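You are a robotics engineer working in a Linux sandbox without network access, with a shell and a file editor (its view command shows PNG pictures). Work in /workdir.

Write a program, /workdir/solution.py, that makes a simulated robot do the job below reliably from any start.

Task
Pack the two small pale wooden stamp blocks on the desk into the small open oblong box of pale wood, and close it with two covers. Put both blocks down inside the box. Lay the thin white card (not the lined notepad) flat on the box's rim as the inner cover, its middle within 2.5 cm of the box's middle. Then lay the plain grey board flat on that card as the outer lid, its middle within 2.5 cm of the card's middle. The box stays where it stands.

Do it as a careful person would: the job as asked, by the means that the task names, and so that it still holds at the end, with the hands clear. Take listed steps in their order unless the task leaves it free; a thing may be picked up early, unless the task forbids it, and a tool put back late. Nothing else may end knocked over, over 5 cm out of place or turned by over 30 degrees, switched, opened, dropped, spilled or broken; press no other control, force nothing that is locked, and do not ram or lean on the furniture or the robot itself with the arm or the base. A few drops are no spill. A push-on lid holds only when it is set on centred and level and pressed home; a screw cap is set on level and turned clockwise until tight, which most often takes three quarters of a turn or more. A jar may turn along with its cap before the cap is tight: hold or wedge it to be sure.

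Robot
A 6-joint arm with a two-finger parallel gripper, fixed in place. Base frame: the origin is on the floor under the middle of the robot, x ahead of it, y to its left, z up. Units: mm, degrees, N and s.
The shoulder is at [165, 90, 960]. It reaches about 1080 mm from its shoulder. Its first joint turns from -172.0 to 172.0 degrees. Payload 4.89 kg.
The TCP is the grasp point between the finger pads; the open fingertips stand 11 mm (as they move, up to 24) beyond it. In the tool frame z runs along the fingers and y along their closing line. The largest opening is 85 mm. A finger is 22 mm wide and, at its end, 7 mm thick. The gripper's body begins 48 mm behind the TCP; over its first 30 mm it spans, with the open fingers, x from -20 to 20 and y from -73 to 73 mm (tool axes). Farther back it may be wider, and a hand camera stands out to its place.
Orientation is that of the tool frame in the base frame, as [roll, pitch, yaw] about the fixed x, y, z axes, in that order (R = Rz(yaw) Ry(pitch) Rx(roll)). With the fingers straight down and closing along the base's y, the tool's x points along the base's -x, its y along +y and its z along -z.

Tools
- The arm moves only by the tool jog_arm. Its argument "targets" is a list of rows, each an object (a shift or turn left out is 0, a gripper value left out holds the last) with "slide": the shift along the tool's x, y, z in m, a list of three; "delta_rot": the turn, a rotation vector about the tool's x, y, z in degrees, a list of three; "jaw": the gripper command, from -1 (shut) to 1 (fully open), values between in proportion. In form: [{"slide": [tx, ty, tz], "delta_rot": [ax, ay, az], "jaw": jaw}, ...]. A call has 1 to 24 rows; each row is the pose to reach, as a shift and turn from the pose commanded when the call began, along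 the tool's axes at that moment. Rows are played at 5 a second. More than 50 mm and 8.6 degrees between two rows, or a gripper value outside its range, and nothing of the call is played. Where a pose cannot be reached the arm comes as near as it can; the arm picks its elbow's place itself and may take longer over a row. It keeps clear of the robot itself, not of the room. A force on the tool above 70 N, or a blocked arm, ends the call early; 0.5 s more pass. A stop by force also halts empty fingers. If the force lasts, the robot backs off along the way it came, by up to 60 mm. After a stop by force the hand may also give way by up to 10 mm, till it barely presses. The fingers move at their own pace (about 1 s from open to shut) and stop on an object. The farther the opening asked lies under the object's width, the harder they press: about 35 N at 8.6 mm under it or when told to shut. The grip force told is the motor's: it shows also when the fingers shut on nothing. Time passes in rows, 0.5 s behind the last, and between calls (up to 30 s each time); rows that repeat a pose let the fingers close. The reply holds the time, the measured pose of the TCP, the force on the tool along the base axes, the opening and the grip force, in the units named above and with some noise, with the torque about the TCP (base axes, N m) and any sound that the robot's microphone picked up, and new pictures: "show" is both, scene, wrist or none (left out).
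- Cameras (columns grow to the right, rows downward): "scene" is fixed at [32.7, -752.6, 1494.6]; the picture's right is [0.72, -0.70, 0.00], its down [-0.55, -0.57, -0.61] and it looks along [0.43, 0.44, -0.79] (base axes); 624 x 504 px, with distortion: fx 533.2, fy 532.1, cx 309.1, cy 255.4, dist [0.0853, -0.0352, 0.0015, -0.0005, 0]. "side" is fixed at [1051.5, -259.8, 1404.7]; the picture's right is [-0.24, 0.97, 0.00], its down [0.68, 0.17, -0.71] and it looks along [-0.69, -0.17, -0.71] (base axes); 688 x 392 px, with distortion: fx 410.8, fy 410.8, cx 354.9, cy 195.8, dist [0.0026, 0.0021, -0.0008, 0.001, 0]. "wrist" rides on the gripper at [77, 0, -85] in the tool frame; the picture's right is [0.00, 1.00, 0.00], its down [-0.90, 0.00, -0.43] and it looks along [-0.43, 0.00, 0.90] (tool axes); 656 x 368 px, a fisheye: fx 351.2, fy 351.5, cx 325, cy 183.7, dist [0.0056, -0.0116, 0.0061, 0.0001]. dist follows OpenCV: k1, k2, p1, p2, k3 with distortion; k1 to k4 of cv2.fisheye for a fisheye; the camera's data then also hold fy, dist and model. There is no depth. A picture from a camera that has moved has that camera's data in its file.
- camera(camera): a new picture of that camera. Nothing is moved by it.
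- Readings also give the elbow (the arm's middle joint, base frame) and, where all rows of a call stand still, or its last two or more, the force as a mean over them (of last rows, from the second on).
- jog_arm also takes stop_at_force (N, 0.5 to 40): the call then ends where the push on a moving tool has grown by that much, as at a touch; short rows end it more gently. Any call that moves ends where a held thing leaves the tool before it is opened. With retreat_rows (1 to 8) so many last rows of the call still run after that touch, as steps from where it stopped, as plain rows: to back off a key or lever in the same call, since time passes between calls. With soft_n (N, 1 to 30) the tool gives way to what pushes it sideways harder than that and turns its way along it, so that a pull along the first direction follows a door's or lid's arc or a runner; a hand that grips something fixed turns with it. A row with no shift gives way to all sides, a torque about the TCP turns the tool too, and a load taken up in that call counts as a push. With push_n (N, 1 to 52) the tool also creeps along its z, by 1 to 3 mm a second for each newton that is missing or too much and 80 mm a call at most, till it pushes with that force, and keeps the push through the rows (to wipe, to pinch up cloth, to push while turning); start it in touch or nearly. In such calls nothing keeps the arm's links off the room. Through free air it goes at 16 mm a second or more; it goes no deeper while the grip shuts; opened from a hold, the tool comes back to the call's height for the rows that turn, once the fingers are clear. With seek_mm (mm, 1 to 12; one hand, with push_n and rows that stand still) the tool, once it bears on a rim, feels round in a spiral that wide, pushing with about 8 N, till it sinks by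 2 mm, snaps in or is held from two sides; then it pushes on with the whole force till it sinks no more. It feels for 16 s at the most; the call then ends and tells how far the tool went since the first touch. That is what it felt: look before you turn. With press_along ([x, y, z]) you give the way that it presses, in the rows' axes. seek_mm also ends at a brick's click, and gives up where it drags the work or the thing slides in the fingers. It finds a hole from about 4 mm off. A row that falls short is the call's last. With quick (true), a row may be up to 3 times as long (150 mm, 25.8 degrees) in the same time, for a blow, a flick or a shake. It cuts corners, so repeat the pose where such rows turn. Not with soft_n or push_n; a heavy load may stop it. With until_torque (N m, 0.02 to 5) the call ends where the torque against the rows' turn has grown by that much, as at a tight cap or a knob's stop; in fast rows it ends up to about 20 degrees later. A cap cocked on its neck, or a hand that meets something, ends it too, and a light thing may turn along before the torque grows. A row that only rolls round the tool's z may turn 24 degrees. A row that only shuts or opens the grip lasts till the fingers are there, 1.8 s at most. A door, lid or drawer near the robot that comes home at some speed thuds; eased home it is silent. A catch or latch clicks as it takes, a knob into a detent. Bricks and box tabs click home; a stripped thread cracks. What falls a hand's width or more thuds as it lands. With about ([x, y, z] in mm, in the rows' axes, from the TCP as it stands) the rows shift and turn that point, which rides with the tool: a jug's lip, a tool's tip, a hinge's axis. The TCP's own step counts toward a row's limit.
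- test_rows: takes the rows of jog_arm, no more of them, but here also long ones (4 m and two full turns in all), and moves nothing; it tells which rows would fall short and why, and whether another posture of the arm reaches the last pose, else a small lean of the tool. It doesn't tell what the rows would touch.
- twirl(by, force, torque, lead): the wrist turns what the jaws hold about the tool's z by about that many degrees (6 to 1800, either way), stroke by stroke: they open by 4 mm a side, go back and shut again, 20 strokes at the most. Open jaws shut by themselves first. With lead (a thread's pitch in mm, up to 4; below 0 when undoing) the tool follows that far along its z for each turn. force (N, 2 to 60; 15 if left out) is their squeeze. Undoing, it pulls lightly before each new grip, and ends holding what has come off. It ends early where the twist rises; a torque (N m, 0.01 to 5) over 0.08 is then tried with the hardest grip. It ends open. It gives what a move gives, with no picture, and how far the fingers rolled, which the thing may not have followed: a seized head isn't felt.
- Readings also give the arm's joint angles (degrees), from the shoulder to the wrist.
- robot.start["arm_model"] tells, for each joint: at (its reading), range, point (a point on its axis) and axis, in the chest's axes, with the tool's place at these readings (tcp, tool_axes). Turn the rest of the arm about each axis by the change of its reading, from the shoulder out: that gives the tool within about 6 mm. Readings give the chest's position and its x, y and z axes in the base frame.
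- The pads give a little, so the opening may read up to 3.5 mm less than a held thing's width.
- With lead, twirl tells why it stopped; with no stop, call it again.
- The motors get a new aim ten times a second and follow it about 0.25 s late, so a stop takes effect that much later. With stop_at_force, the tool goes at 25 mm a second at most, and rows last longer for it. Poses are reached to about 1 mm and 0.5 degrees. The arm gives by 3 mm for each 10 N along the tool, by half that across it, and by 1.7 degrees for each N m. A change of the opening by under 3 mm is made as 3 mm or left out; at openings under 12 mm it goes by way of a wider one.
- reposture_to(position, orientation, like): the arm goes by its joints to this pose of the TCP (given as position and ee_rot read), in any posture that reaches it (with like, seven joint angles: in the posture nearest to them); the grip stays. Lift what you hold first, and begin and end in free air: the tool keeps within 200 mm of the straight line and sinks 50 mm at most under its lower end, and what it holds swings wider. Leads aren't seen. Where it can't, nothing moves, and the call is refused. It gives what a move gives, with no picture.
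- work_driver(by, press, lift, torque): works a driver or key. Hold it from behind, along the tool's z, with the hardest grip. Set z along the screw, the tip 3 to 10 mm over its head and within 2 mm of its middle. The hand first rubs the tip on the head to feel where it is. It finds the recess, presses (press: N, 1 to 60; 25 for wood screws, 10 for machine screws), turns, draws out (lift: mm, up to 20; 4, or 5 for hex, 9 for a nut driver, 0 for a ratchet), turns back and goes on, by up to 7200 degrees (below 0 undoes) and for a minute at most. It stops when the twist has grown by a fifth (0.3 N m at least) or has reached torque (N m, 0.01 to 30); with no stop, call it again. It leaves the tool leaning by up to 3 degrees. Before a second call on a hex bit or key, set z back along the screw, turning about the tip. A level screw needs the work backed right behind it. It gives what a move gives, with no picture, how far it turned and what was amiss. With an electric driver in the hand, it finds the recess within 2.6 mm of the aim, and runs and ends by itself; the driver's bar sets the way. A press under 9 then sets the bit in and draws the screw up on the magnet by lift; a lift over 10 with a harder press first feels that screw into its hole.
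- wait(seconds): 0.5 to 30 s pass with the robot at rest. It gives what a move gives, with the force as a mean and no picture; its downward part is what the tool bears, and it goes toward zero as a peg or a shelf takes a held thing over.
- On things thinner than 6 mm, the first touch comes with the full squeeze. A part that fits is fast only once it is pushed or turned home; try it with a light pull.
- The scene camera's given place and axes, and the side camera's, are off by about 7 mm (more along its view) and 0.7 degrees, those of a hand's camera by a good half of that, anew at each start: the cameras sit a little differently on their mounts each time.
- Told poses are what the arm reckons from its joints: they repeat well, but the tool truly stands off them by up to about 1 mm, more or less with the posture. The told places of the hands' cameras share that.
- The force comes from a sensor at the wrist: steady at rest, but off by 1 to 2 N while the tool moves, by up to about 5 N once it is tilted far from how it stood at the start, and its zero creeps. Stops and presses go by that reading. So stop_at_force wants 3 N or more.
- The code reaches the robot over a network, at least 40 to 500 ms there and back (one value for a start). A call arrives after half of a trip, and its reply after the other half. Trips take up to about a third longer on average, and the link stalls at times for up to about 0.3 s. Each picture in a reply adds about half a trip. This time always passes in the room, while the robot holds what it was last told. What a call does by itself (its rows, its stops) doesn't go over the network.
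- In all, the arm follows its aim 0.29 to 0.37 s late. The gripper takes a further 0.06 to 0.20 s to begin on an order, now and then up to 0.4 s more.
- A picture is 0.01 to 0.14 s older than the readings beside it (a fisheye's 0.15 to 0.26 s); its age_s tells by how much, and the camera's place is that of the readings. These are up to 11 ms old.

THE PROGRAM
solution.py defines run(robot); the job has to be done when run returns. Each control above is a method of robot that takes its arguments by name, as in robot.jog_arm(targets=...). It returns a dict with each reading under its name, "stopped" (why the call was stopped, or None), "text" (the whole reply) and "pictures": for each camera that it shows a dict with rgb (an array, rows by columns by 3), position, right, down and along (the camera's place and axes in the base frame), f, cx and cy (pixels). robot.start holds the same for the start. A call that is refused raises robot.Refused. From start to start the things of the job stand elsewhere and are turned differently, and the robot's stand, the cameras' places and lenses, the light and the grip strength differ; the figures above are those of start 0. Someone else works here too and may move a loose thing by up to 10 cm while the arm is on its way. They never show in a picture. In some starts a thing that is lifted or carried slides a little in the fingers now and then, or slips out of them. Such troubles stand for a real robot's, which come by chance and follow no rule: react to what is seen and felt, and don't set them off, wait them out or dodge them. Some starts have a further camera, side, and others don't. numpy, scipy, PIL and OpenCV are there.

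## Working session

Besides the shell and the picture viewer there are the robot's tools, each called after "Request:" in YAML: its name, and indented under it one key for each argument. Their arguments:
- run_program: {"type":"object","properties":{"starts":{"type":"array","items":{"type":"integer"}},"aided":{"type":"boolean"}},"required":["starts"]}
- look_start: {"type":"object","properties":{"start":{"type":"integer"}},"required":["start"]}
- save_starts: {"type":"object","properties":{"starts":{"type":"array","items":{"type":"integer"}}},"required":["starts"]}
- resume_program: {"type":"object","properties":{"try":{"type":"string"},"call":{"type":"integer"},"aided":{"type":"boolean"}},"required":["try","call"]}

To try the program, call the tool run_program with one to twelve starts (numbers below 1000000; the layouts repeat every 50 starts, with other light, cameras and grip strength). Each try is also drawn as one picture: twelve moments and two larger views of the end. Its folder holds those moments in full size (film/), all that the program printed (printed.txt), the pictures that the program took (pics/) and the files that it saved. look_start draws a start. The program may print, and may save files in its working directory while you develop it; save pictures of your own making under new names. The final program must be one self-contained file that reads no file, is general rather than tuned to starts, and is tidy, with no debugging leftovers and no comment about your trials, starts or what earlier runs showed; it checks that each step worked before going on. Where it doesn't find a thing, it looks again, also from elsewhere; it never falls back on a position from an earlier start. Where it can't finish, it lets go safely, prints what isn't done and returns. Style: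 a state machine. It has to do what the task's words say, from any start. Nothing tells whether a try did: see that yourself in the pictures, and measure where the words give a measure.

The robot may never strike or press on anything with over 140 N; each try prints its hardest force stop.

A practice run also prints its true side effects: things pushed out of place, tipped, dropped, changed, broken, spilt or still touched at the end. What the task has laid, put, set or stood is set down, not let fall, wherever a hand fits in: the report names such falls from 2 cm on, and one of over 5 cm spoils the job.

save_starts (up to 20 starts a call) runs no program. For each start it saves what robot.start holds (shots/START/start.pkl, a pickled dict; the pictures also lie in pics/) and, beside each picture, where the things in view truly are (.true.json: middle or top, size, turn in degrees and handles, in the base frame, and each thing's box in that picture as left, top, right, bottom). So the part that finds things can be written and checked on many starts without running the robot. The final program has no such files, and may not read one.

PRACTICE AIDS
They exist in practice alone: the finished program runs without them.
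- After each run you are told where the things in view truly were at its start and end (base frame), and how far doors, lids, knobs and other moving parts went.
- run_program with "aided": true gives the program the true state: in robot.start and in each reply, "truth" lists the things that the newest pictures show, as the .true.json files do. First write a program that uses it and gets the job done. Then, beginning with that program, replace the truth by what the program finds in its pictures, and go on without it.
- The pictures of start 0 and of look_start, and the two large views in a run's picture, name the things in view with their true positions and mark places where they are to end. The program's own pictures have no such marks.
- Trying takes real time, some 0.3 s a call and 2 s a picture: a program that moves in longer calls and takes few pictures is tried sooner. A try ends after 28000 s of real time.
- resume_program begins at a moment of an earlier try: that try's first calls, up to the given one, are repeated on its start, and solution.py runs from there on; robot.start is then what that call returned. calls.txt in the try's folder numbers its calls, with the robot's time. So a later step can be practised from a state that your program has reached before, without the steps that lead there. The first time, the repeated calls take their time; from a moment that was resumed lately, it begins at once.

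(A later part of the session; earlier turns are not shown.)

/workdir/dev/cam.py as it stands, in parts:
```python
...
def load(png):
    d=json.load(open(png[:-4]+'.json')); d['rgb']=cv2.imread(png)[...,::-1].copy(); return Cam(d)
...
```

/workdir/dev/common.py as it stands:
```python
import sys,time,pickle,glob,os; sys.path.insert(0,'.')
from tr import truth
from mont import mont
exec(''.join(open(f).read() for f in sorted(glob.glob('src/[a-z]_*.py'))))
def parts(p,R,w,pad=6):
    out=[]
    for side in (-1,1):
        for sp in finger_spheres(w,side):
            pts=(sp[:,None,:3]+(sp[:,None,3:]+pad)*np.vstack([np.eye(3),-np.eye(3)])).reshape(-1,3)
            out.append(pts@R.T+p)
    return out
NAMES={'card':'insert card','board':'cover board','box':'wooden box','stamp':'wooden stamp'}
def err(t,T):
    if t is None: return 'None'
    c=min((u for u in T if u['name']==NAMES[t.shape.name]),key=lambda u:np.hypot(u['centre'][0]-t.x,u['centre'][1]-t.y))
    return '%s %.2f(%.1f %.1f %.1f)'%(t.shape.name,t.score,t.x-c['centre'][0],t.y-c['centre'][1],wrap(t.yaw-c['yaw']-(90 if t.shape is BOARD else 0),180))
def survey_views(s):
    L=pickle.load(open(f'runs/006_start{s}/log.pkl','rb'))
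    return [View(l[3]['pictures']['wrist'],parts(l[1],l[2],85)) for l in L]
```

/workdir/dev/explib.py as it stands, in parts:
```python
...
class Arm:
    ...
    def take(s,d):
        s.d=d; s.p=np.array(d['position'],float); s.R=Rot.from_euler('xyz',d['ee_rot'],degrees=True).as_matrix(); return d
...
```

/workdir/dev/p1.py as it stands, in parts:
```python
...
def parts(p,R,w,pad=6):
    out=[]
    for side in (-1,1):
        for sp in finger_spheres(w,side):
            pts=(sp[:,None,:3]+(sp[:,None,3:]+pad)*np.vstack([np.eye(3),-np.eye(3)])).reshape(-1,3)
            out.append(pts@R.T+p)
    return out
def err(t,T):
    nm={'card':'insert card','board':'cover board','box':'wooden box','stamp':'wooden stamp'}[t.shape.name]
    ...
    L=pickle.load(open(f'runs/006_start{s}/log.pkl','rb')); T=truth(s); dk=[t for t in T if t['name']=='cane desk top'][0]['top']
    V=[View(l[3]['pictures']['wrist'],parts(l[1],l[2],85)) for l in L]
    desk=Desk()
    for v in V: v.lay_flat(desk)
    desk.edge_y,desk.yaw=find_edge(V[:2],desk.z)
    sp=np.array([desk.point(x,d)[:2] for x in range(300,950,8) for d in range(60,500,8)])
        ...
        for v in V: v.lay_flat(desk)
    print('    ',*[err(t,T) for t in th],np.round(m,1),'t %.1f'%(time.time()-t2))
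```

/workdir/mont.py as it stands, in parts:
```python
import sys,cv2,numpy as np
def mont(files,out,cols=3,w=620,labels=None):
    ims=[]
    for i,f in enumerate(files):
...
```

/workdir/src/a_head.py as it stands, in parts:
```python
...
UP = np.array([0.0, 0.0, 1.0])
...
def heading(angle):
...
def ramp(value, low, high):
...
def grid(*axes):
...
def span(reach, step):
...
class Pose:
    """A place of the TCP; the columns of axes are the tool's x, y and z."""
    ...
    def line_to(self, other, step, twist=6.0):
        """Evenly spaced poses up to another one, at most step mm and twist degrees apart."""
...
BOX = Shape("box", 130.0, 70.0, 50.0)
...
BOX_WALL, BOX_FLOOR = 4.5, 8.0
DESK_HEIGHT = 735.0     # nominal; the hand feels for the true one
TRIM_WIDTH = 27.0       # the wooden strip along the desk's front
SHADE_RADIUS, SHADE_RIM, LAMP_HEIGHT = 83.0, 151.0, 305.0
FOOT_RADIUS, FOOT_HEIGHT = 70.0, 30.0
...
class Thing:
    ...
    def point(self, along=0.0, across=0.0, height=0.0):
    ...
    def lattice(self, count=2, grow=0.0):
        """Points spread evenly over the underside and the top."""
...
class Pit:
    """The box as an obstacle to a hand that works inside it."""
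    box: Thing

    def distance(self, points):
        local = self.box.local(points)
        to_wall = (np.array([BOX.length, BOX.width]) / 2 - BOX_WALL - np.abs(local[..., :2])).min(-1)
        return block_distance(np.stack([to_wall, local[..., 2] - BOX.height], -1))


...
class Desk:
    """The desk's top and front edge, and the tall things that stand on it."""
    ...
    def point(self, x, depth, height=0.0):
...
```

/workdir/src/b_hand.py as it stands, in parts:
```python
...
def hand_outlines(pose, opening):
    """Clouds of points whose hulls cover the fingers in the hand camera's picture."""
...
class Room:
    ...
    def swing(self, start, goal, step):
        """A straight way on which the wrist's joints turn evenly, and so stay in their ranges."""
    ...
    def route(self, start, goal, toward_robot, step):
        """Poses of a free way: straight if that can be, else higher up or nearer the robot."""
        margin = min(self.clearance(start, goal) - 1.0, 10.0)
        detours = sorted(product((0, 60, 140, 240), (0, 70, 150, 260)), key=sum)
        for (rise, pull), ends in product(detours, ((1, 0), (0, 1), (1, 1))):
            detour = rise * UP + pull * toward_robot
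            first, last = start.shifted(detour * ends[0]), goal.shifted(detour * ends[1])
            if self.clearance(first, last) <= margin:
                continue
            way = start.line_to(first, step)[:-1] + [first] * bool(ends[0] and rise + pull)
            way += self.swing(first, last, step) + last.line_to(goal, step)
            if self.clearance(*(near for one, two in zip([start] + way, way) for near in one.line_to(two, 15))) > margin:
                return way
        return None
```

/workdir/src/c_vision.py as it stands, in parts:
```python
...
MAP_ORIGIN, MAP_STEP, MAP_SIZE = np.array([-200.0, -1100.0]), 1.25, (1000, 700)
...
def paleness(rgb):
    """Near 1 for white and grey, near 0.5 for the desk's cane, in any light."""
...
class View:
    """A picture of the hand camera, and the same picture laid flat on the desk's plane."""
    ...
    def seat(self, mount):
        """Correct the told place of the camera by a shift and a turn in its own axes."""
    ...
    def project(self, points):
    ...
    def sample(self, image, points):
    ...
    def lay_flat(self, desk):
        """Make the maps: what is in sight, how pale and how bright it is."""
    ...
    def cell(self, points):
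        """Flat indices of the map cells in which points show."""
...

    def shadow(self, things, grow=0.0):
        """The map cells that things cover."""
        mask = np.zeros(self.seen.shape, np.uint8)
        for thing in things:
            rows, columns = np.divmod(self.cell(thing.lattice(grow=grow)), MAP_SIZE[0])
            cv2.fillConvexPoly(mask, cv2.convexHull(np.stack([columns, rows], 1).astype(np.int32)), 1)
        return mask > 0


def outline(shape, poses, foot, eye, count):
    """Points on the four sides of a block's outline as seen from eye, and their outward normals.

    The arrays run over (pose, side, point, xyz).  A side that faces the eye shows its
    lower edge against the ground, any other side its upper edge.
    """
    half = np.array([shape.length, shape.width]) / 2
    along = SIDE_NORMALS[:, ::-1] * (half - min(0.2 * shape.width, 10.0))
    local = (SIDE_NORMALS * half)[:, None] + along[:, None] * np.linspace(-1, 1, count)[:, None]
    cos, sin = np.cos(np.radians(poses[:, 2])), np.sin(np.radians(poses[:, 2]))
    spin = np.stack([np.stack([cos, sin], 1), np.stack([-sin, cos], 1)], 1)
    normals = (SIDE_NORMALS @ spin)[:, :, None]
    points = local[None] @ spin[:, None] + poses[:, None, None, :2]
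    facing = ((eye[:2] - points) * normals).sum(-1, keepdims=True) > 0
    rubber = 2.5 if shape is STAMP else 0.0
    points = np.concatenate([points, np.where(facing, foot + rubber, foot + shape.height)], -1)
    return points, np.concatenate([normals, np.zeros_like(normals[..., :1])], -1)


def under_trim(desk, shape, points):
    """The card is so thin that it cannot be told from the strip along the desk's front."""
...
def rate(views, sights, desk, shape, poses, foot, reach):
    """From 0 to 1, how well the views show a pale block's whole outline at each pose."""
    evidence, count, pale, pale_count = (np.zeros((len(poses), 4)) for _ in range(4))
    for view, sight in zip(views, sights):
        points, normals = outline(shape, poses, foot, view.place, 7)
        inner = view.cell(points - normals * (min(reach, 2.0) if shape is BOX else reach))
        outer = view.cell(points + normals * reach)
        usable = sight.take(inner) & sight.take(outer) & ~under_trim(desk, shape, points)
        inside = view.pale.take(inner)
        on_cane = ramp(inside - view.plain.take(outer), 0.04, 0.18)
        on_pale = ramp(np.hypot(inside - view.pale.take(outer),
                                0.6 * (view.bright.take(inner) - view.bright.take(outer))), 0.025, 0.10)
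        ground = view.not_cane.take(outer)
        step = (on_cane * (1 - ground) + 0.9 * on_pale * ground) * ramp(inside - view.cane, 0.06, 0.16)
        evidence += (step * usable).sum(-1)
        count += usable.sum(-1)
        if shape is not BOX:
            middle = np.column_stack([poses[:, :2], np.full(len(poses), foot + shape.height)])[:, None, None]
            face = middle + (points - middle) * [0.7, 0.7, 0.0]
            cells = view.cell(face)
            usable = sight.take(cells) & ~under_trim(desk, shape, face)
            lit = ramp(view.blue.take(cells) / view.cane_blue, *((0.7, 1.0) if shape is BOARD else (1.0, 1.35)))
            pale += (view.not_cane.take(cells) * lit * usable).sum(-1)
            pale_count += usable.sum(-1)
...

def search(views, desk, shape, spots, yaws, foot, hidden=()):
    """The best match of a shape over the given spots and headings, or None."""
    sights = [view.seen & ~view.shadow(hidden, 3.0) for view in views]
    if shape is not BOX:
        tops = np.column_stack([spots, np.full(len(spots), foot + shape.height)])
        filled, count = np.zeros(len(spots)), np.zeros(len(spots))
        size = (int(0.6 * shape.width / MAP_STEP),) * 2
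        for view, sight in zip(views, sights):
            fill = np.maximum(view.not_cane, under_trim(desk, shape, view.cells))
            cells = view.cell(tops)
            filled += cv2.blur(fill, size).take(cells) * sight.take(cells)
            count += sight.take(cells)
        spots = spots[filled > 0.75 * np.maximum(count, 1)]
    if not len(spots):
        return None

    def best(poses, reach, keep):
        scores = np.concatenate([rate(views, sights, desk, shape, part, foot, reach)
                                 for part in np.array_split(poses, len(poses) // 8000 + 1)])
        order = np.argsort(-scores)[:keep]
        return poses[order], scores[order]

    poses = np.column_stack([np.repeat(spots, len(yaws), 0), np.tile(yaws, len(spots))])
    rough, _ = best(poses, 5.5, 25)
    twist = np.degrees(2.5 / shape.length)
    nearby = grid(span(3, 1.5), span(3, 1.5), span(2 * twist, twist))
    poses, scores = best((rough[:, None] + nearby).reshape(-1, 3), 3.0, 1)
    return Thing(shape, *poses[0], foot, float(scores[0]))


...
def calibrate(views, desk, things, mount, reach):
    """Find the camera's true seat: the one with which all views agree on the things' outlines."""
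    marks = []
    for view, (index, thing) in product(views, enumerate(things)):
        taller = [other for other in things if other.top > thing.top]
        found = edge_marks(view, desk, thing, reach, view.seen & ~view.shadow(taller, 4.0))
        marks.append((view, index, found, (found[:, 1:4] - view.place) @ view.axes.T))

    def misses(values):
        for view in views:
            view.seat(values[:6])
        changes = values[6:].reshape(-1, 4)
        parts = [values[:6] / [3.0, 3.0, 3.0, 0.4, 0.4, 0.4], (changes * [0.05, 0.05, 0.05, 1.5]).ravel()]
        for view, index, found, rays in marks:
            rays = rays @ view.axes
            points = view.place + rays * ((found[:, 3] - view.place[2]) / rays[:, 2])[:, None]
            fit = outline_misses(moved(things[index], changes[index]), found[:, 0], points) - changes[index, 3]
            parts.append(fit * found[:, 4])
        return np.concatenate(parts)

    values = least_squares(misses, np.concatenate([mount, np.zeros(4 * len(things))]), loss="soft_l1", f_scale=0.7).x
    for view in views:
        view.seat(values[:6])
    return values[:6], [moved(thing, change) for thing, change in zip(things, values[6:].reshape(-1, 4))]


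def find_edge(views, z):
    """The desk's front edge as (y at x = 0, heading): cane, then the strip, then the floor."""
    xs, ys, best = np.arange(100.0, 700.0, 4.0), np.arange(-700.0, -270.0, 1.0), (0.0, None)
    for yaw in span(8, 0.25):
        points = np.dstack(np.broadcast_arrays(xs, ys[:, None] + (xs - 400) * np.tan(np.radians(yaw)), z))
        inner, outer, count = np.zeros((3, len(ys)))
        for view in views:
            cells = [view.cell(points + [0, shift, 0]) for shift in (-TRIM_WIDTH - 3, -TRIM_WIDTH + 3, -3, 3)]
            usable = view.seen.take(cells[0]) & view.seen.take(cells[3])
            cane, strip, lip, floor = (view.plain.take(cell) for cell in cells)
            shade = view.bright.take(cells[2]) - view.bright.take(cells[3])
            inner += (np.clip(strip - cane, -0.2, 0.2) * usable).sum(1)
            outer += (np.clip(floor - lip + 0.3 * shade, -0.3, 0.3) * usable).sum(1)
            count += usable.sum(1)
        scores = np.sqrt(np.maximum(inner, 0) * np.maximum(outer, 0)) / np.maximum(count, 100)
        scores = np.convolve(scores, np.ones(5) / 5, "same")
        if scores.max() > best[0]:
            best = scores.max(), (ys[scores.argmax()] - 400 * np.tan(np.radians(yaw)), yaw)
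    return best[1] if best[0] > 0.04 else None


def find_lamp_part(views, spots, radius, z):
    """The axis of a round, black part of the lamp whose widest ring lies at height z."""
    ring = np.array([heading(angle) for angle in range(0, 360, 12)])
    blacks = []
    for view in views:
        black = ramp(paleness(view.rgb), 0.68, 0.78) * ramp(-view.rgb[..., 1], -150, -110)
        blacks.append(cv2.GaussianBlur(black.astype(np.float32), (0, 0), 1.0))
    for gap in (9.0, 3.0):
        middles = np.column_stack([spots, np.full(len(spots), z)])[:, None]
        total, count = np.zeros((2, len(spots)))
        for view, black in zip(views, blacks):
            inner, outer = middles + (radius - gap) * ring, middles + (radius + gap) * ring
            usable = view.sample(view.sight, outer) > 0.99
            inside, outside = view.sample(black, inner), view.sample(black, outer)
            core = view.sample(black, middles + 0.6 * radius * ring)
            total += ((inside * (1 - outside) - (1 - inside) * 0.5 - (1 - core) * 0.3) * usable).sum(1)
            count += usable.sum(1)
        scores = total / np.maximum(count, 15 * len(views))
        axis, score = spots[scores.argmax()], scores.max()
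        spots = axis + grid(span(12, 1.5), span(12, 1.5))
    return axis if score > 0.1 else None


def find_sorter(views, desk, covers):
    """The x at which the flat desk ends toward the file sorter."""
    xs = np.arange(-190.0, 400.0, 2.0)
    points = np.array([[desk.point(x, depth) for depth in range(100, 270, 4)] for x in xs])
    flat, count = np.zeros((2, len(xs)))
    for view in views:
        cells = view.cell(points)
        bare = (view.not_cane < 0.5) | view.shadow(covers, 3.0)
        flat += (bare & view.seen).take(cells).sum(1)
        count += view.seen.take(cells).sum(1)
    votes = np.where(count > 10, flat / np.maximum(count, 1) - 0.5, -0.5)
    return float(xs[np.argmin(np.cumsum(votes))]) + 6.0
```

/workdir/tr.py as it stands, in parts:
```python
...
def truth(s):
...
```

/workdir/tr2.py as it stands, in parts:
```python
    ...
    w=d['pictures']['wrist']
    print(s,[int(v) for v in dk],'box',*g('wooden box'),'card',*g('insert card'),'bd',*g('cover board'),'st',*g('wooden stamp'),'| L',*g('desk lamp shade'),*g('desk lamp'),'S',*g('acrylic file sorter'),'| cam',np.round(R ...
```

```bash
cd /workdir; python3 - <<'E'
b=open('src/b_hand.py').read()
b=b.replace('''            way = start.line_to(first, step)[:-1] + [first] * bool(ends[0] and rise + pull)
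            way += self.swing(first, last, step) + last.line_to(goal, step)
''','''            way = start.line_to(first, step) + self.swing(first, last, step) + last.line_to(goal, step)
''')
open('src/b_hand.py','w').write(b)

a=open('src/a_head.py').read()
a=a.replace('''TRIM_WIDTH = 27.0       # the wooden strip along the desk's front
''','''TRIM_WIDTH, TRIM_THICK = 27.0, 15.0     # the wooden strip along the desk's front
''')
a=a.replace('''    box: Thing

    def distance''','''    box: Thing

    def mouth(self):
        return self.box.lattice(grow=-BOX_WALL)[1::2]

    def distance''')
open('src/a_head.py','w').write(a)

c=open('src/c_vision.py').read()
old=c[c.index('    def shadow(self'):c.index('def outline(shape')]
c=c.replace(old,'''    def hull(self, points):
        """The map cells that the convex hull of points covers."""
        rows, columns = np.divmod(self.cell(points), MAP_SIZE[0])
        corners = cv2.convexHull(np.stack([columns, rows], 1).astype(np.int32))
        return cv2.fillConvexPoly(np.zeros(self.seen.shape, np.uint8), corners, 1) > 0

    def free(self, screens):
        """The map cells in sight that no screen hides; of a pit, only the mouth shows."""
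        free = self.seen
        for screen in screens:
            free = free & (self.hull(screen.mouth()) if isinstance(screen, Pit) else ~self.hull(screen.lattice(grow=3.0)))
        return free


''')
c=c.replace('''        inner = view.cell(points - normals * (min(reach, 2.0) if shape is BOX else reach))
        outer = view.cell(points + normals * reach)
''','''        inner, outer = view.cell(points - normals * reach), view.cell(points + normals * reach)
''')
c=c.replace('''        step = (on_cane * (1 - ground) + 0.9 * on_pale * ground) * ramp(inside - view.cane, 0.06, 0.16)
''','''        step = (on_cane * (1 - ground) + 0.9 * on_pale * ground) * ramp(inside - view.cane, 0.06, 0.16)
        step *= ramp(view.blue.take(inner) / view.cane_blue, 0.7, 1.0)
''')
old=c[c.index('def search('):c.index('    if not len(spots):')]
c=c.replace(old,'''def search(views, desk, shape, spots, yaws, foot, hidden=()):
    """The best match of a shape over the given spots and headings, or None."""
    sights = [view.free(hidden) for view in views]
    tops = np.column_stack([spots, np.full(len(spots), foot + shape.height)])
    filled, count = np.zeros((2, len(spots)))
    size = (int((1.2 if shape is BOX else 0.6) * shape.width / MAP_STEP),) * 2
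    for view, sight in zip(views, sights):
        fill = np.maximum(view.not_cane, under_trim(desk, shape, view.cells)) * (view.blue > 0.7 * view.cane_blue)
        cells = view.cell(tops)
        filled += cv2.blur(fill, size).take(cells) * sight.take(cells)
        count += sight.take(cells)
    spots = spots[filled > (0.25 if shape is BOX else 0.7) * np.maximum(count, 1)]
''')
c=c.replace("sights = [view.seen & ~view.shadow(hidden, 3.0) for view in views]","sights = [view.free(hidden) for view in views]")
c=c.replace("view.seen & ~view.shadow(taller, 4.0)","view.free(taller)")
c=c.replace("bare = (view.not_cane < 0.5) | view.shadow(covers, 3.0)","bare = (view.not_cane < 0.5) | ~view.free(covers)")
old=c[c.index('def find_edge('):c.index('def find_lamp_part')]
c=c.replace(old,'''def find_edge(views, z):
    """The desk's front edge as (y at x = 0, heading): cane, then the strip, then the floor."""
    xs, lines = np.arange(100.0, 700.0, 5.0), grid(np.arange(-700.0, -270.0, 3.0), span(10, 0.5))
    for gap in (5.0, 2.5):
        points = np.dstack(np.broadcast_arrays(xs, lines[:, :1] + (xs - 400) * np.tan(np.radians(lines[:, 1:])), z))
        total, count = np.zeros((2, len(lines)))
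        for view in views:
            rim = points - UP * TRIM_THICK * (view.place[1] > points[..., 1:2])
            cells = [view.cell(line + [0, shift, 0]) for line, shift in
                     ((points, -TRIM_WIDTH - gap), (points, gap - TRIM_WIDTH), (rim, -gap), (rim, gap))]
            usable = view.seen.take(cells[0]) & view.seen.take(cells[3])
            cane, strip, lip, floor = (view.plain.take(cell) for cell in cells)
            darker = view.bright.take(cells[2]) - view.bright.take(cells[3])
            steps = 0.3 * ramp(strip - cane, 0.0, 0.15) + 0.7 * ramp(darker, 0.05, 0.6) * ramp(floor - view.cane, 0.1, 0.2)
            total += (steps * (1 - view.not_cane.take(cells[0])) * usable).sum(1)
            count += usable.sum(1)
        scores = total / np.maximum(count, 40 * len(views))
        top = np.maximum(scores - 0.9 * scores.max(), 0) + 1e-12
        y, yaw = top @ lines / top.sum()
        lines = [y, yaw] + grid(span(8, 0.5), span(1.5, 0.1))
    return (y - 400 * np.tan(np.radians(yaw)), yaw) if scores.max() > 0.2 else None


''')
c=c.replace("black = ramp(paleness(view.rgb), 0.68, 0.78) * ramp(-view.rgb[..., 1], -150, -110)","black = ramp(paleness(view.rgb) - view.cane, 0.15, 0.25) * ramp(-view.rgb[..., 1], -150, -110)")
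open('src/c_vision.py','w').write(c)
p=open('dev/p1.py').read()
p=p.replace("V=[View(l[3]['pictures']['wrist'],parts(l[1],l[2],85)) for l in L]","V=[View(l[3]['pictures']['wrist'],hand_outlines(Pose(l[1],l[2]),85)) for l in L]")
p=p.replace("find_edge(V[:2],desk.z)","find_edge(V[:3],desk.z)").replace("S=V[:2]","S=V[:4]")
p=p.replace("""    print('    ',*[err(t,T) for t in th],np.round(m,1)""","""    e=find_edge(V[:3],desk.z); sh=find_lamp_part(V[:4],desk.shade+grid(span(30,8),span(30,8)),SHADE_RADIUS,desk.z+SHADE_RIM)
    print('    ','edge %.1f %.2f'%(e[0]+400*np.tan(np.radians(e[1]))-dk[1]-332,e[1]),sh-[dk[0]+586,dk[1]+101],*[err(t,T) for t in th],np.round(m,1)""")
open('dev/p1.py','w').write(p)
E
(python3 dev/p1.py 3 4 5 8 10 13 > v/o1.txt 2>&1 &  python3 dev/p1.py 18 20 22 26 28 39 > v/o2.txt 2>&1; wait); cat v/o1.txt v/o2.txt
```

```text
Traceback (most recent call last):
  File "/workdir/dev/p1.py", line 21, in <module>
    desk.edge_y,desk.yaw=find_edge(V[:3],desk.z)
    ^^^^^^^^^^^^^^^^^^^^
TypeError: cannot unpack non-iterable NoneType object
18 edge -4.2 0.08 shade [-3.16200113 -3.73046792] foot [-10.16200113  -0.23046792] sorter -106.0 t 2.1 9.7
     box 0.69(-2.3 -2.3 -1.2) card 0.82(-1.4 -3.6 0.0) board 0.77(0.7 -1.3 -1.8) stamp 0.89(-2.6 -3.2 -2.0) stamp 0.72(-313.8 -265.2 -89.0) stamp 0.64(-223.8 -251.5 25.0)
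     edge 2.0 0.01 [-3.16200113  0.76953208] box 0.69(-1.1 1.5 -0.2) card 0.82(-0.5 0.8 0.0) board 0.77(-0.6 1.6 -0.1) stamp 0.89(-1.0 1.7 0.8) stamp 0.72(-326.0 -270.3 80.9) [-0.9 -0.4 -4.2 -0.5 -0.1  0.1] t 3.3
20 edge 6.9 0.31 shade [-3.23537068  6.13506671] foot [-2.73537068 11.13506671] sorter -110.0 t 1.8 10.0
     box 0.68(-5.0 7.5 -1.2) card 0.76(-3.2 6.5 3.1) board 0.75(-3.7 4.6 -0.9) stamp 0.76(-3.0 8.4 2.0) stamp 0.67(-3.3 7.5 4.0) stamp 0.60(53.6 -248.7 88.0)
Traceback (most recent call last):
  File "/workdir/dev/p1.py", line 46, in <module>
    print('    ','edge %.1f %.2f'%(e[0]+400*np.tan(np.radians(e[1]))-dk[1]-332,e[1]),sh-[dk[0]+586,dk[1]+101],*[err(t,T) for t in th],np.round(m,1),'t %.1f'%(time.time()-t2))
                                                                                     ~~^~~~~~~~~~~~~~~~~~~~~~
TypeError: unsupported operand type(s) for -: 'NoneType' and 'list'
```

```bash
cd /workdir; cat > dev/d3.py <<'E'
exec(open('dev/common.py').read())
import matplotlib
E
cat > dev/d3.py <<'E'
exec(open('dev/common.py').read())
np.set_printoptions(linewidth=250,precision=2,suppress=True)
for s in (3,13):
    V=survey_views(s)[:3]; T=truth(s); dk=[t for t in T if t['name']=='cane desk top'][0]['top']
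    desk=Desk(edge_y=dk[1]+332)
    for v in V:
        v.lay_flat(desk)
        P=np.array([[desk.point(x,d) for x in range(100,700,5)] for d in range(44,-24,-4)])
        c=v.cell(P); ok=v.seen.take(c)
        f=lambda m:np.array([np.median(m.take(c)[i][ok[i]]) if ok[i].any() else np.nan for i in range(len(P))])
        print(s,v.place,round(v.cane,2)); print(f(v.plain)); print(f(v.bright))
E
python3 dev/d3.py
```

```text
3 [ 300.5 -324.2 1249. ] 0.49
[0.67 0.67 0.65 0.59 0.61 0.64 0.74 0.77 0.75 0.74 0.74 0.75 0.81 0.86 0.87 0.87 0.87]
[5.35 5.36 5.36 5.35 5.36 5.36 5.46 5.54 5.54 5.53 5.52 5.53 5.56 5.58 5.54 5.33 5.24]
3 [ 380.7 -542.3 1207.4] 0.5
[0.69 0.69 0.72 0.66 0.66 0.68 0.65 0.72 0.69 0.7  0.69 0.68 0.74 0.74 0.86 0.87 0.87]
[5.28 5.29 5.3  5.28 5.27 5.29 5.25 5.4  5.42 5.41 5.4  5.39 5.38 5.42 5.26 4.9  4.85]
3 [ 608.  -401.5 1196.9] 0.48
[0.62 0.58 0.58 0.59 0.57 0.72 0.76 0.74 0.73 0.73 0.73 0.79 0.84 0.86 0.88 0.89 0.88]
[5.45 5.37 5.37 5.4  5.32 5.48 5.54 5.53 5.52 5.52 5.53 5.56 5.45 5.13 5.11 5.11 5.11]
13 [ 298.5 -323.6 1249.2] 0.45
[0.44 0.47 0.44 0.45 0.47 0.48 0.62 0.65 0.66 0.65 0.64 0.66 0.72 0.76 0.76 0.76 0.79]
[5.13 5.21 5.13 5.18 5.2  5.19 5.32 5.36 5.39 5.38 5.37 5.38 5.43 5.51 5.44 5.02 4.98]
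13 [ 378.3 -542.9 1208. ] 0.44
[0.46 0.47 0.44 0.46 0.46 0.57 0.67 0.68 0.67 0.66 0.66 0.72 0.77 0.79 0.8  0.8  0.8 ]
[5.19 5.15 5.1  5.15 5.08 5.28 5.42 5.44 5.43 5.41 5.41 5.42 5.2  4.94 4.96 4.99 4.98]
13 [ 606.1 -400.4 1196.7] 0.44
[0.47 0.44 0.45 0.45 0.51 0.65 0.67 0.66 0.65 0.64 0.65 0.76 0.78 0.78 0.79 0.79 0.79]
[5.22 5.08 5.15 5.11 5.17 5.4  5.44 5.44 5.42 5.42 5.43 5.54 5.41 5.02 4.99 4.98 4.97]
```

```bash
cd /workdir; cat > dev/d4.py <<'E'
exec(open('dev/common.py').read())
ims=[]
for s in [int(a) for a in sys.argv[1:]]:
    V=survey_views(s)[1:2]; T=truth(s); dk=[t for t in T if t['name']=='cane desk top'][0]['top']
    desk=Desk(edge_y=dk[1]+332)
    for v in V:
        v.lay_flat(desk)
        sl=(slice(150,620),slice(120,860))
        rgb=v.sample(v.rgb,v.cells)[sl][::-1,:,::-1].astype(np.uint8)
        g=lambda m:cv2.cvtColor((m[sl][::-1]*255).clip(0,255).astype(np.uint8),cv2.COLOR_GRAY2BGR)
        ims+= [rgb,g((v.plain-0.3)/0.7),g(v.not_cane)]
mont(ims,'v/a.png',3,500,labels=['']*len(ims))
E
python3 dev/d4.py 3 18 20 28
```

```text
(no output)
```

View /workdir/v/a.png

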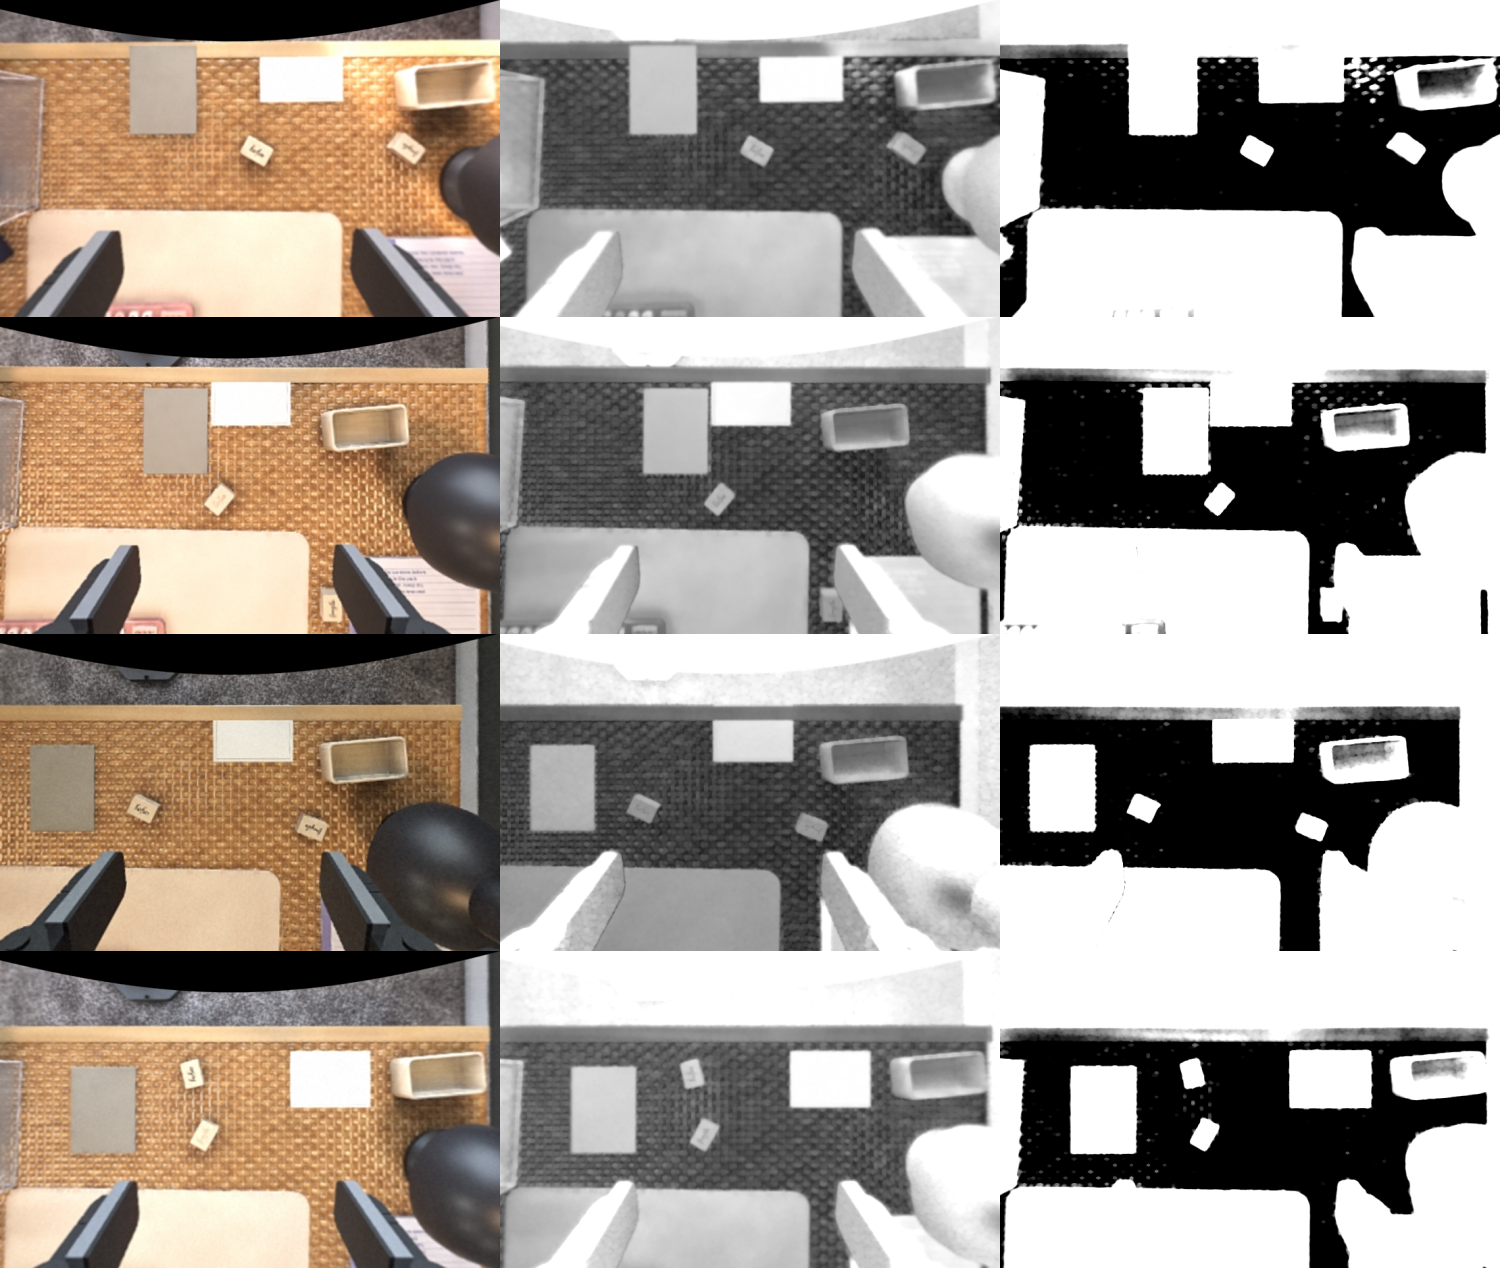

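```bash
cd /workdir; python3 - <<'E'
from tr import truth
for s in (18,22,0):
  for t in truth(s):
    if t['name'] in('spiral notebook','desk mat','wooden stamp','desk lamp','desk lamp shade','acrylic file sorter') : print(s,{k:v for k,v in t.items() if k not in('box','handles')})
c=open('src/c_vision.py').read()
c=c.replace('''            total += (steps * (1 - view.not_cane.take(cells[0])) * usable).sum(1)
            count += usable.sum(1)
        scores = total / np.maximum(count, 40 * len(views))
        top = np.maximum(scores - 0.9 * scores.max(), 0) + 1e-12
        y, yaw = top @ lines / top.sum()
''','''            weights = usable * (1 - view.not_cane.take(cells[0]))
            total += (steps * weights).sum(1)
            count += weights.sum(1)
        scores = total / (count + 15 * len(views))
        top = np.maximum(scores - 0.9 * scores.max(), 0) + 1e-12
        y, yaw = top @ lines / top.sum()
''')
open('src/c_vision.py','w').write(c)
E
cat > dev/p1.py <<'E'
exec(open('dev/common.py').read())
np.set_printoptions(precision=1,suppress=True)
for s in [int(a) for a in sys.argv[1:]]:
    t0=time.time()
    L=pickle.load(open(f'runs/006_start{s}/log.pkl','rb')); T=truth(s); dk=[t for t in T if t['name']=='cane desk top'][0]['top']
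    V=[View(l[3]['pictures']['wrist'],hand_outlines(Pose(l[1],l[2]),85)) for l in L]
    desk=Desk(); m=np.zeros(6)
    area=lambda x0,x1,d0,d1,st:np.array([desk.point(x,d)[:2] for x in np.arange(x0,x1,st) for d in np.arange(d0,d1,st)])
    for S in (V[:2],V[:4]):
        desk.shade=None
        for v in V: v.lay_flat(desk)
        desk.edge_y,desk.yaw=find_edge(S,desk.z)
        desk.shade=find_lamp_part(S,area(300,950,60,500,8),SHADE_RADIUS,desk.z+SHADE_RIM)
        for v in V: v.lay_flat(desk)
        desk.foot=find_lamp_part(S,desk.shade+grid(span(130,8),span(130,8)),FOOT_RADIUS,desk.z+FOOT_HEIGHT/2)
        box=search(S,desk,BOX,area(300,900,30,300,6),np.arange(0,180,6.),desk.z)
        card=search(S,desk,CARD,area(0,800,0,300,6),np.arange(0,180,5.),desk.z,[box])
        board=search(S,desk,BOARD,area(0,800,0,300,6),np.arange(0,180,5.),desk.z,[box])
        desk.sorter_x=find_sorter(S,desk,[card,board])
        th=[box,card,board]
        print(s,'edge %.1f %.2f'%(desk.edge_y+400*np.tan(np.radians(desk.yaw))-dk[1]-332,desk.yaw),'sh',desk.shade-[dk[0]+586,dk[1]+101],'ft',None if desk.foot is None else desk.foot-[dk[0]+665,dk[1]+75],'so',desk.sorter_x-dk[0],*[err(t,T) for t in th])
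        if len(S)==2:
            for reach in (10,5,3):
                m,th=calibrate(V[:4],desk,th,m,reach)
            for v in V: v.seat(m)
    st=[]
    for k in range(3):
        st.append(search(S,desk,STAMP,area(desk.sorter_x+20,850,5,520,5),np.arange(0,180,12.),desk.z,[box]+st))
    print('    ',*[err(t,T) for t in st],m,'t %.0f'%(time.time()-t0))
E
(python3 dev/p1.py 3 4 5 8 10 13 > v/o1.txt 2>&1 &  python3 dev/p1.py 18 20 22 26 28 39 > v/o2.txt 2>&1; wait); cat v/o1.txt v/o2.txt
```

```text
18 {'name': 'wooden stamp', 'centre': [558.0, -846.0, 746.0], 'size': [48.0, 34.0, 23.0], 'yaw': 90.0, 'tilt': 0, 'foot_top_z': [735.0, 758.0]}
18 {'name': 'wooden stamp', 'centre': [357.0, -656.0, 746.0], 'size': [48.0, 34.0, 23.0], 'yaw': -130.0, 'tilt': 0, 'foot_top_z': [735.0, 758.0]}
18 {'name': 'desk lamp shade', 'centre': [686.0, -644.0, 923.0], 'moves': 'turns', 'axis': [0.31, 0.95, 0.0], 'pivot': [708.0, -651.0, 1007.0], 'now': -0.0, 'shut_open': [0.0, 50.0]}
22 {'name': 'wooden stamp', 'centre': [557.0, -811.0, 746.0], 'size': [48.0, 34.0, 23.0], 'yaw': -125.0, 'tilt': 0, 'foot_top_z': [735.0, 758.0]}
22 {'name': 'wooden stamp', 'centre': [413.0, -430.0, 746.0], 'size': [48.0, 34.0, 23.0], 'yaw': 52.0, 'tilt': 0, 'foot_top_z': [735.0, 758.0]}
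22 {'name': 'spiral notebook', 'centre': [-64.0, -553.0, 977.0], 'size': [16.0, 215.0, 280.0], 'yaw': -3.0, 'tilt': 0, 'foot_top_z': [837.0, 1117.0]}
22 {'name': 'acrylic file sorter', 'centre': [-165.0, -535.0, 862.0], 'size': [300.0, 230.0, 255.0], 'yaw': -3.0, 'tilt': 0, 'foot_top_z': [735.0, 990.0]}
0 {'name': 'wooden stamp', 'centre': [421.0, -585.0, 746.0], 'size': [48.0, 34.0, 23.0], 'yaw': 69.0, 'tilt': 0, 'foot_top_z': [735.0, 758.0]}
0 {'name': 'wooden stamp', 'centre': [602.0, -519.0, 746.0], 'size': [48.0, 34.0, 23.0], 'yaw': -82.0, 'tilt': 0, 'foot_top_z': [735.0, 758.0]}
3 edge 9.3 0.22 sh [14.4  4.2] ft [10.4  7.7] so -116.0 box 0.78(14.3 10.2 1.0) card 0.86(3.7 3.2 0.0) board 0.92(-1.1 5.2 0.0)
3 edge 0.1 0.13 sh [ 3.  -0.6] ft [-4.   2.9] so -108.0 box 0.80(2.2 1.9 -0.1) card 0.89(0.6 -3.1 -1.0) board 0.95(0.2 -2.2 0.0)
     stamp 1.00(0.5 -0.8 0.0) stamp 0.97(2.4 1.8 4.0) stamp 0.79(-333.3 -320.1 -12.0) [-1.2  1.1 15.6  0.2 -0.  -0.1] t 18
4 edge 4.5 0.56 sh [11.4  0.3] ft [8.9 3.8] so -110.0 box 0.78(14.1 4.8 -1.2) card 0.93(4.5 -3.3 0.0) board 0.98(2.0 -1.9 0.0)
4 edge 1.5 0.14 sh [ 1.6 -1.4] ft [-3.9  2.1] so -110.0 box 0.83(1.3 2.2 -1.2) card 0.95(-1.1 0.3 -1.0) board 0.98(-2.1 0.3 0.0)
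     stamp 0.91(-1.6 1.1 -5.0) stamp 0.84(-429.3 -361.5 -50.0) stamp 0.82(1.6 0.2 -3.0) [-2.2 -2.7  8.2  0.2  0.4 -0.3] t 15
5 edge 0.5 0.08 sh [-0.7  0.8] ft [-7.7  4.8] so -104.0 box 0.86(2.6 2.9 -1.2) card 0.91(1.6 1.0 3.1) board 0.99(2.2 0.1 -0.9)
5 edge 0.1 0.06 sh [0.8 0.3] ft [-6.2  2.3] so -108.0 box 0.91(1.1 0.9 -0.1) card 0.89(0.1 -0.9 0.0) board 0.98(0.6 -0.2 0.0)
     stamp 0.99(0.7 -1.1 1.0) stamp 0.91(-0.3 -1.9 -3.0) stamp 0.78(-240.4 -295.3 58.0) [ 1.   0.1 -1.2  0.1  0.2 -0. ] t 18
8 edge 4.0 0.16 sh [3.7 1.2] ft [-5.3  5.2] so -108.0 box 0.74(3.8 3.8 -0.1) card 0.94(1.1 1.2 1.0) board 0.94(0.7 2.5 0.0)
8 edge 2.1 0.02 sh [0.1 0.2] ft [-6.9  2.2] so -110.0 box 0.79(-1.0 1.2 -0.1) card 0.95(-2.0 -0.9 0.0) board 0.94(-2.5 1.0 0.0)
     stamp 0.99(-2.9 1.6 0.0) stamp 0.97(-1.0 2.2 3.0) stamp 0.81(189.7 -349.2 36.0) [-1.7 -0.5  2.   0.1  0.1 -0.1] t 16
10 edge 7.1 0.02 sh [-2.9  3.6] ft [-11.4   7.6] so -110.0 box 0.78(-2.0 6.6 -2.8) card 0.93(-5.5 4.6 3.1) board 0.92(-4.0 6.0 -0.9)
10 edge 2.4 0.16 sh [5.2 0.1] ft [-4.8  3.6] so -106.0 box 0.84(2.7 1.1 -1.2) card 0.93(-0.8 0.0 3.1) board 0.92(0.7 0.5 -0.9)
     stamp 0.94(1.5 1.6 -1.0) stamp 0.92(-1.5 1.4 3.0) stamp 0.80(93.9 -304.6 -4.0) [4.6 2.3 1.4 0.3 0.  0.1] t 16
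Traceback (most recent call last):
  File "/workdir/dev/p1.py", line 15, in <module>
    desk.foot=find_lamp_part(S,desk.shade+grid(span(130,8),span(130,8)),FOOT_RADIUS,desk.z+FOOT_HEIGHT/2)
                               ~~~~~~~~~~^~~~~~~~~~~~~~~~~~~~~~~~~~~~~~
TypeError: unsupported operand type(s) for +: 'NoneType' and 'float'
18 edge -4.1 0.04 sh [-0.3 -3.9] ft [-7.3 -1.9] so -106.0 box 0.76(-0.9 -5.4 -0.1) card 0.89(-1.5 -6.6 1.0) board 0.98(-0.9 -4.2 0.0)
18 edge 2.4 0.10 sh [-0.1  0.9] ft [-5.6  4.9] so -108.0 box 0.85(0.7 2.8 -0.1) card 0.89(-1.4 -0.1 0.0) board 0.98(-0.8 0.7 0.0)
     stamp 0.99(-1.6 2.3 1.0) stamp 0.78(78.3 -44.2 75.0) stamp 0.74(-319.2 -265.2 85.0) [-1.3 -0.9 -3.7 -0.5 -0.2  0.1] t 17
20 edge 6.2 0.10 sh [-4.6  5.1] ft [-13.1  10.6] so -110.0 box 0.81(-3.8 7.6 -0.1) card 0.94(-3.4 5.7 -3.1) board 0.97(-2.7 6.6 0.9)
20 edge 2.3 0.17 sh [2.7 1.5] ft [-2.8  3.5] so -106.0 box 0.84(2.3 2.5 -1.2) card 0.92(1.2 -1.1 0.0) board 0.97(2.0 2.3 0.9)
     stamp 0.99(0.7 1.2 -2.0) stamp 0.88(0.6 2.8 2.0) stamp 0.72(42.4 -255.2 58.0) [ 5.3  3.4 -0.1  0.2  0.   0.1] t 15
22 edge 5.4 0.02 sh [4.6 0.5] ft [0.6 6. ] so -116.0 box 0.80(3.1 2.0 -3.9) card 0.86(0.5 1.5 0.0) board 0.95(-4.5 3.4 0.0)
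22 edge 0.8 -0.07 sh [ 0.7 -1. ] ft [-4.8  1.5] so -108.0 box 0.86(1.3 1.6 -1.2) card 0.88(-1.1 -1.8 0.0) board 0.98(-0.1 2.1 0.0)
     stamp 0.96(-1.1 1.3 -4.0) stamp 0.80(-520.6 -60.8 80.0) stamp 0.76(-545.6 -32.7 -55.0) [ 2.2 -0.2 11.4  0.   0.1 -0.1] t 17
26 edge -2.0 -0.36 sh [ 87.8 118.4] ft None so -102.0 box 0.84(4.4 -3.4 2.1) card 0.93(2.1 -2.2 0.0) board 0.95(3.6 2.2 0.0)
Traceback (most recent call last):
  File "/workdir/dev/p1.py", line 15, in <module>
    desk.foot=find_lamp_part(S,desk.shade+grid(span(130,8),span(130,8)),FOOT_RADIUS,desk.z+FOOT_HEIGHT/2)
                               ~~~~~~~~~~^~~~~~~~~~~~~~~~~~~~~~~~~~~~~~
TypeError: unsupported operand type(s) for +: 'NoneType' and 'float'
```

```bash
cd /workdir; cat > dev/d5.py <<'E'
exec(open('dev/common.py').read())
ims=[]
for s in [int(a) for a in sys.argv[1:]]:
    V=survey_views(s)[:3]; T=truth(s); dk=[t for t in T if t['name']=='cane desk top'][0]['top']
    desk=Desk(edge_y=dk[1]+332)
    for v in V:
        v.lay_flat(desk)
        ring=np.array([heading(a) for a in range(0,360,12)])*83+[dk[0]+586,dk[1]+101,886]
        im=v.rgb[...,::-1].astype(np.uint8).copy()
        for u in v.project(ring): cv2.circle(im,tuple(int(x) for x in u),1,(0,255,0),-1)
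        print(s,v.cane,v.sample(v.rgb,(ring*0.6+0.4*ring.mean(0))[None])[0].mean(0),v.cane_blue)
        ims.append(im[:,256:])
mont(ims,'v/a.png',3,400,labels=['']*len(ims))
E
python3 dev/d5.py 13 26 3
```

```text
13 0.4494725465774536 [114.16257  99.76211 100.06016] 98.26121520996094
13 0.4417349100112915 [115.78278   97.677505  94.90836 ] 96.50732421875
13 0.44282835721969604 [95.2292  81.67123 81.49971] 94.83090209960938
26 0.5188727378845215 [140.24078 131.55495 135.18733] 121.69935607910156
26 0.5176203846931458 [132.20895  122.944565 123.56856 ] 115.98587036132812
26 0.5232639908790588 [116.80941 108.73672 113.41722] 126.10441589355469
3 0.49055927991867065 [115.85274 106.47194 107.49551] 102.39889526367188
3 0.4975789189338684 [91.77621 83.1471  83.4651 ] 95.86004638671875
3 0.48229795694351196 [95.75007  88.02207  90.263054] 97.52159118652344
```

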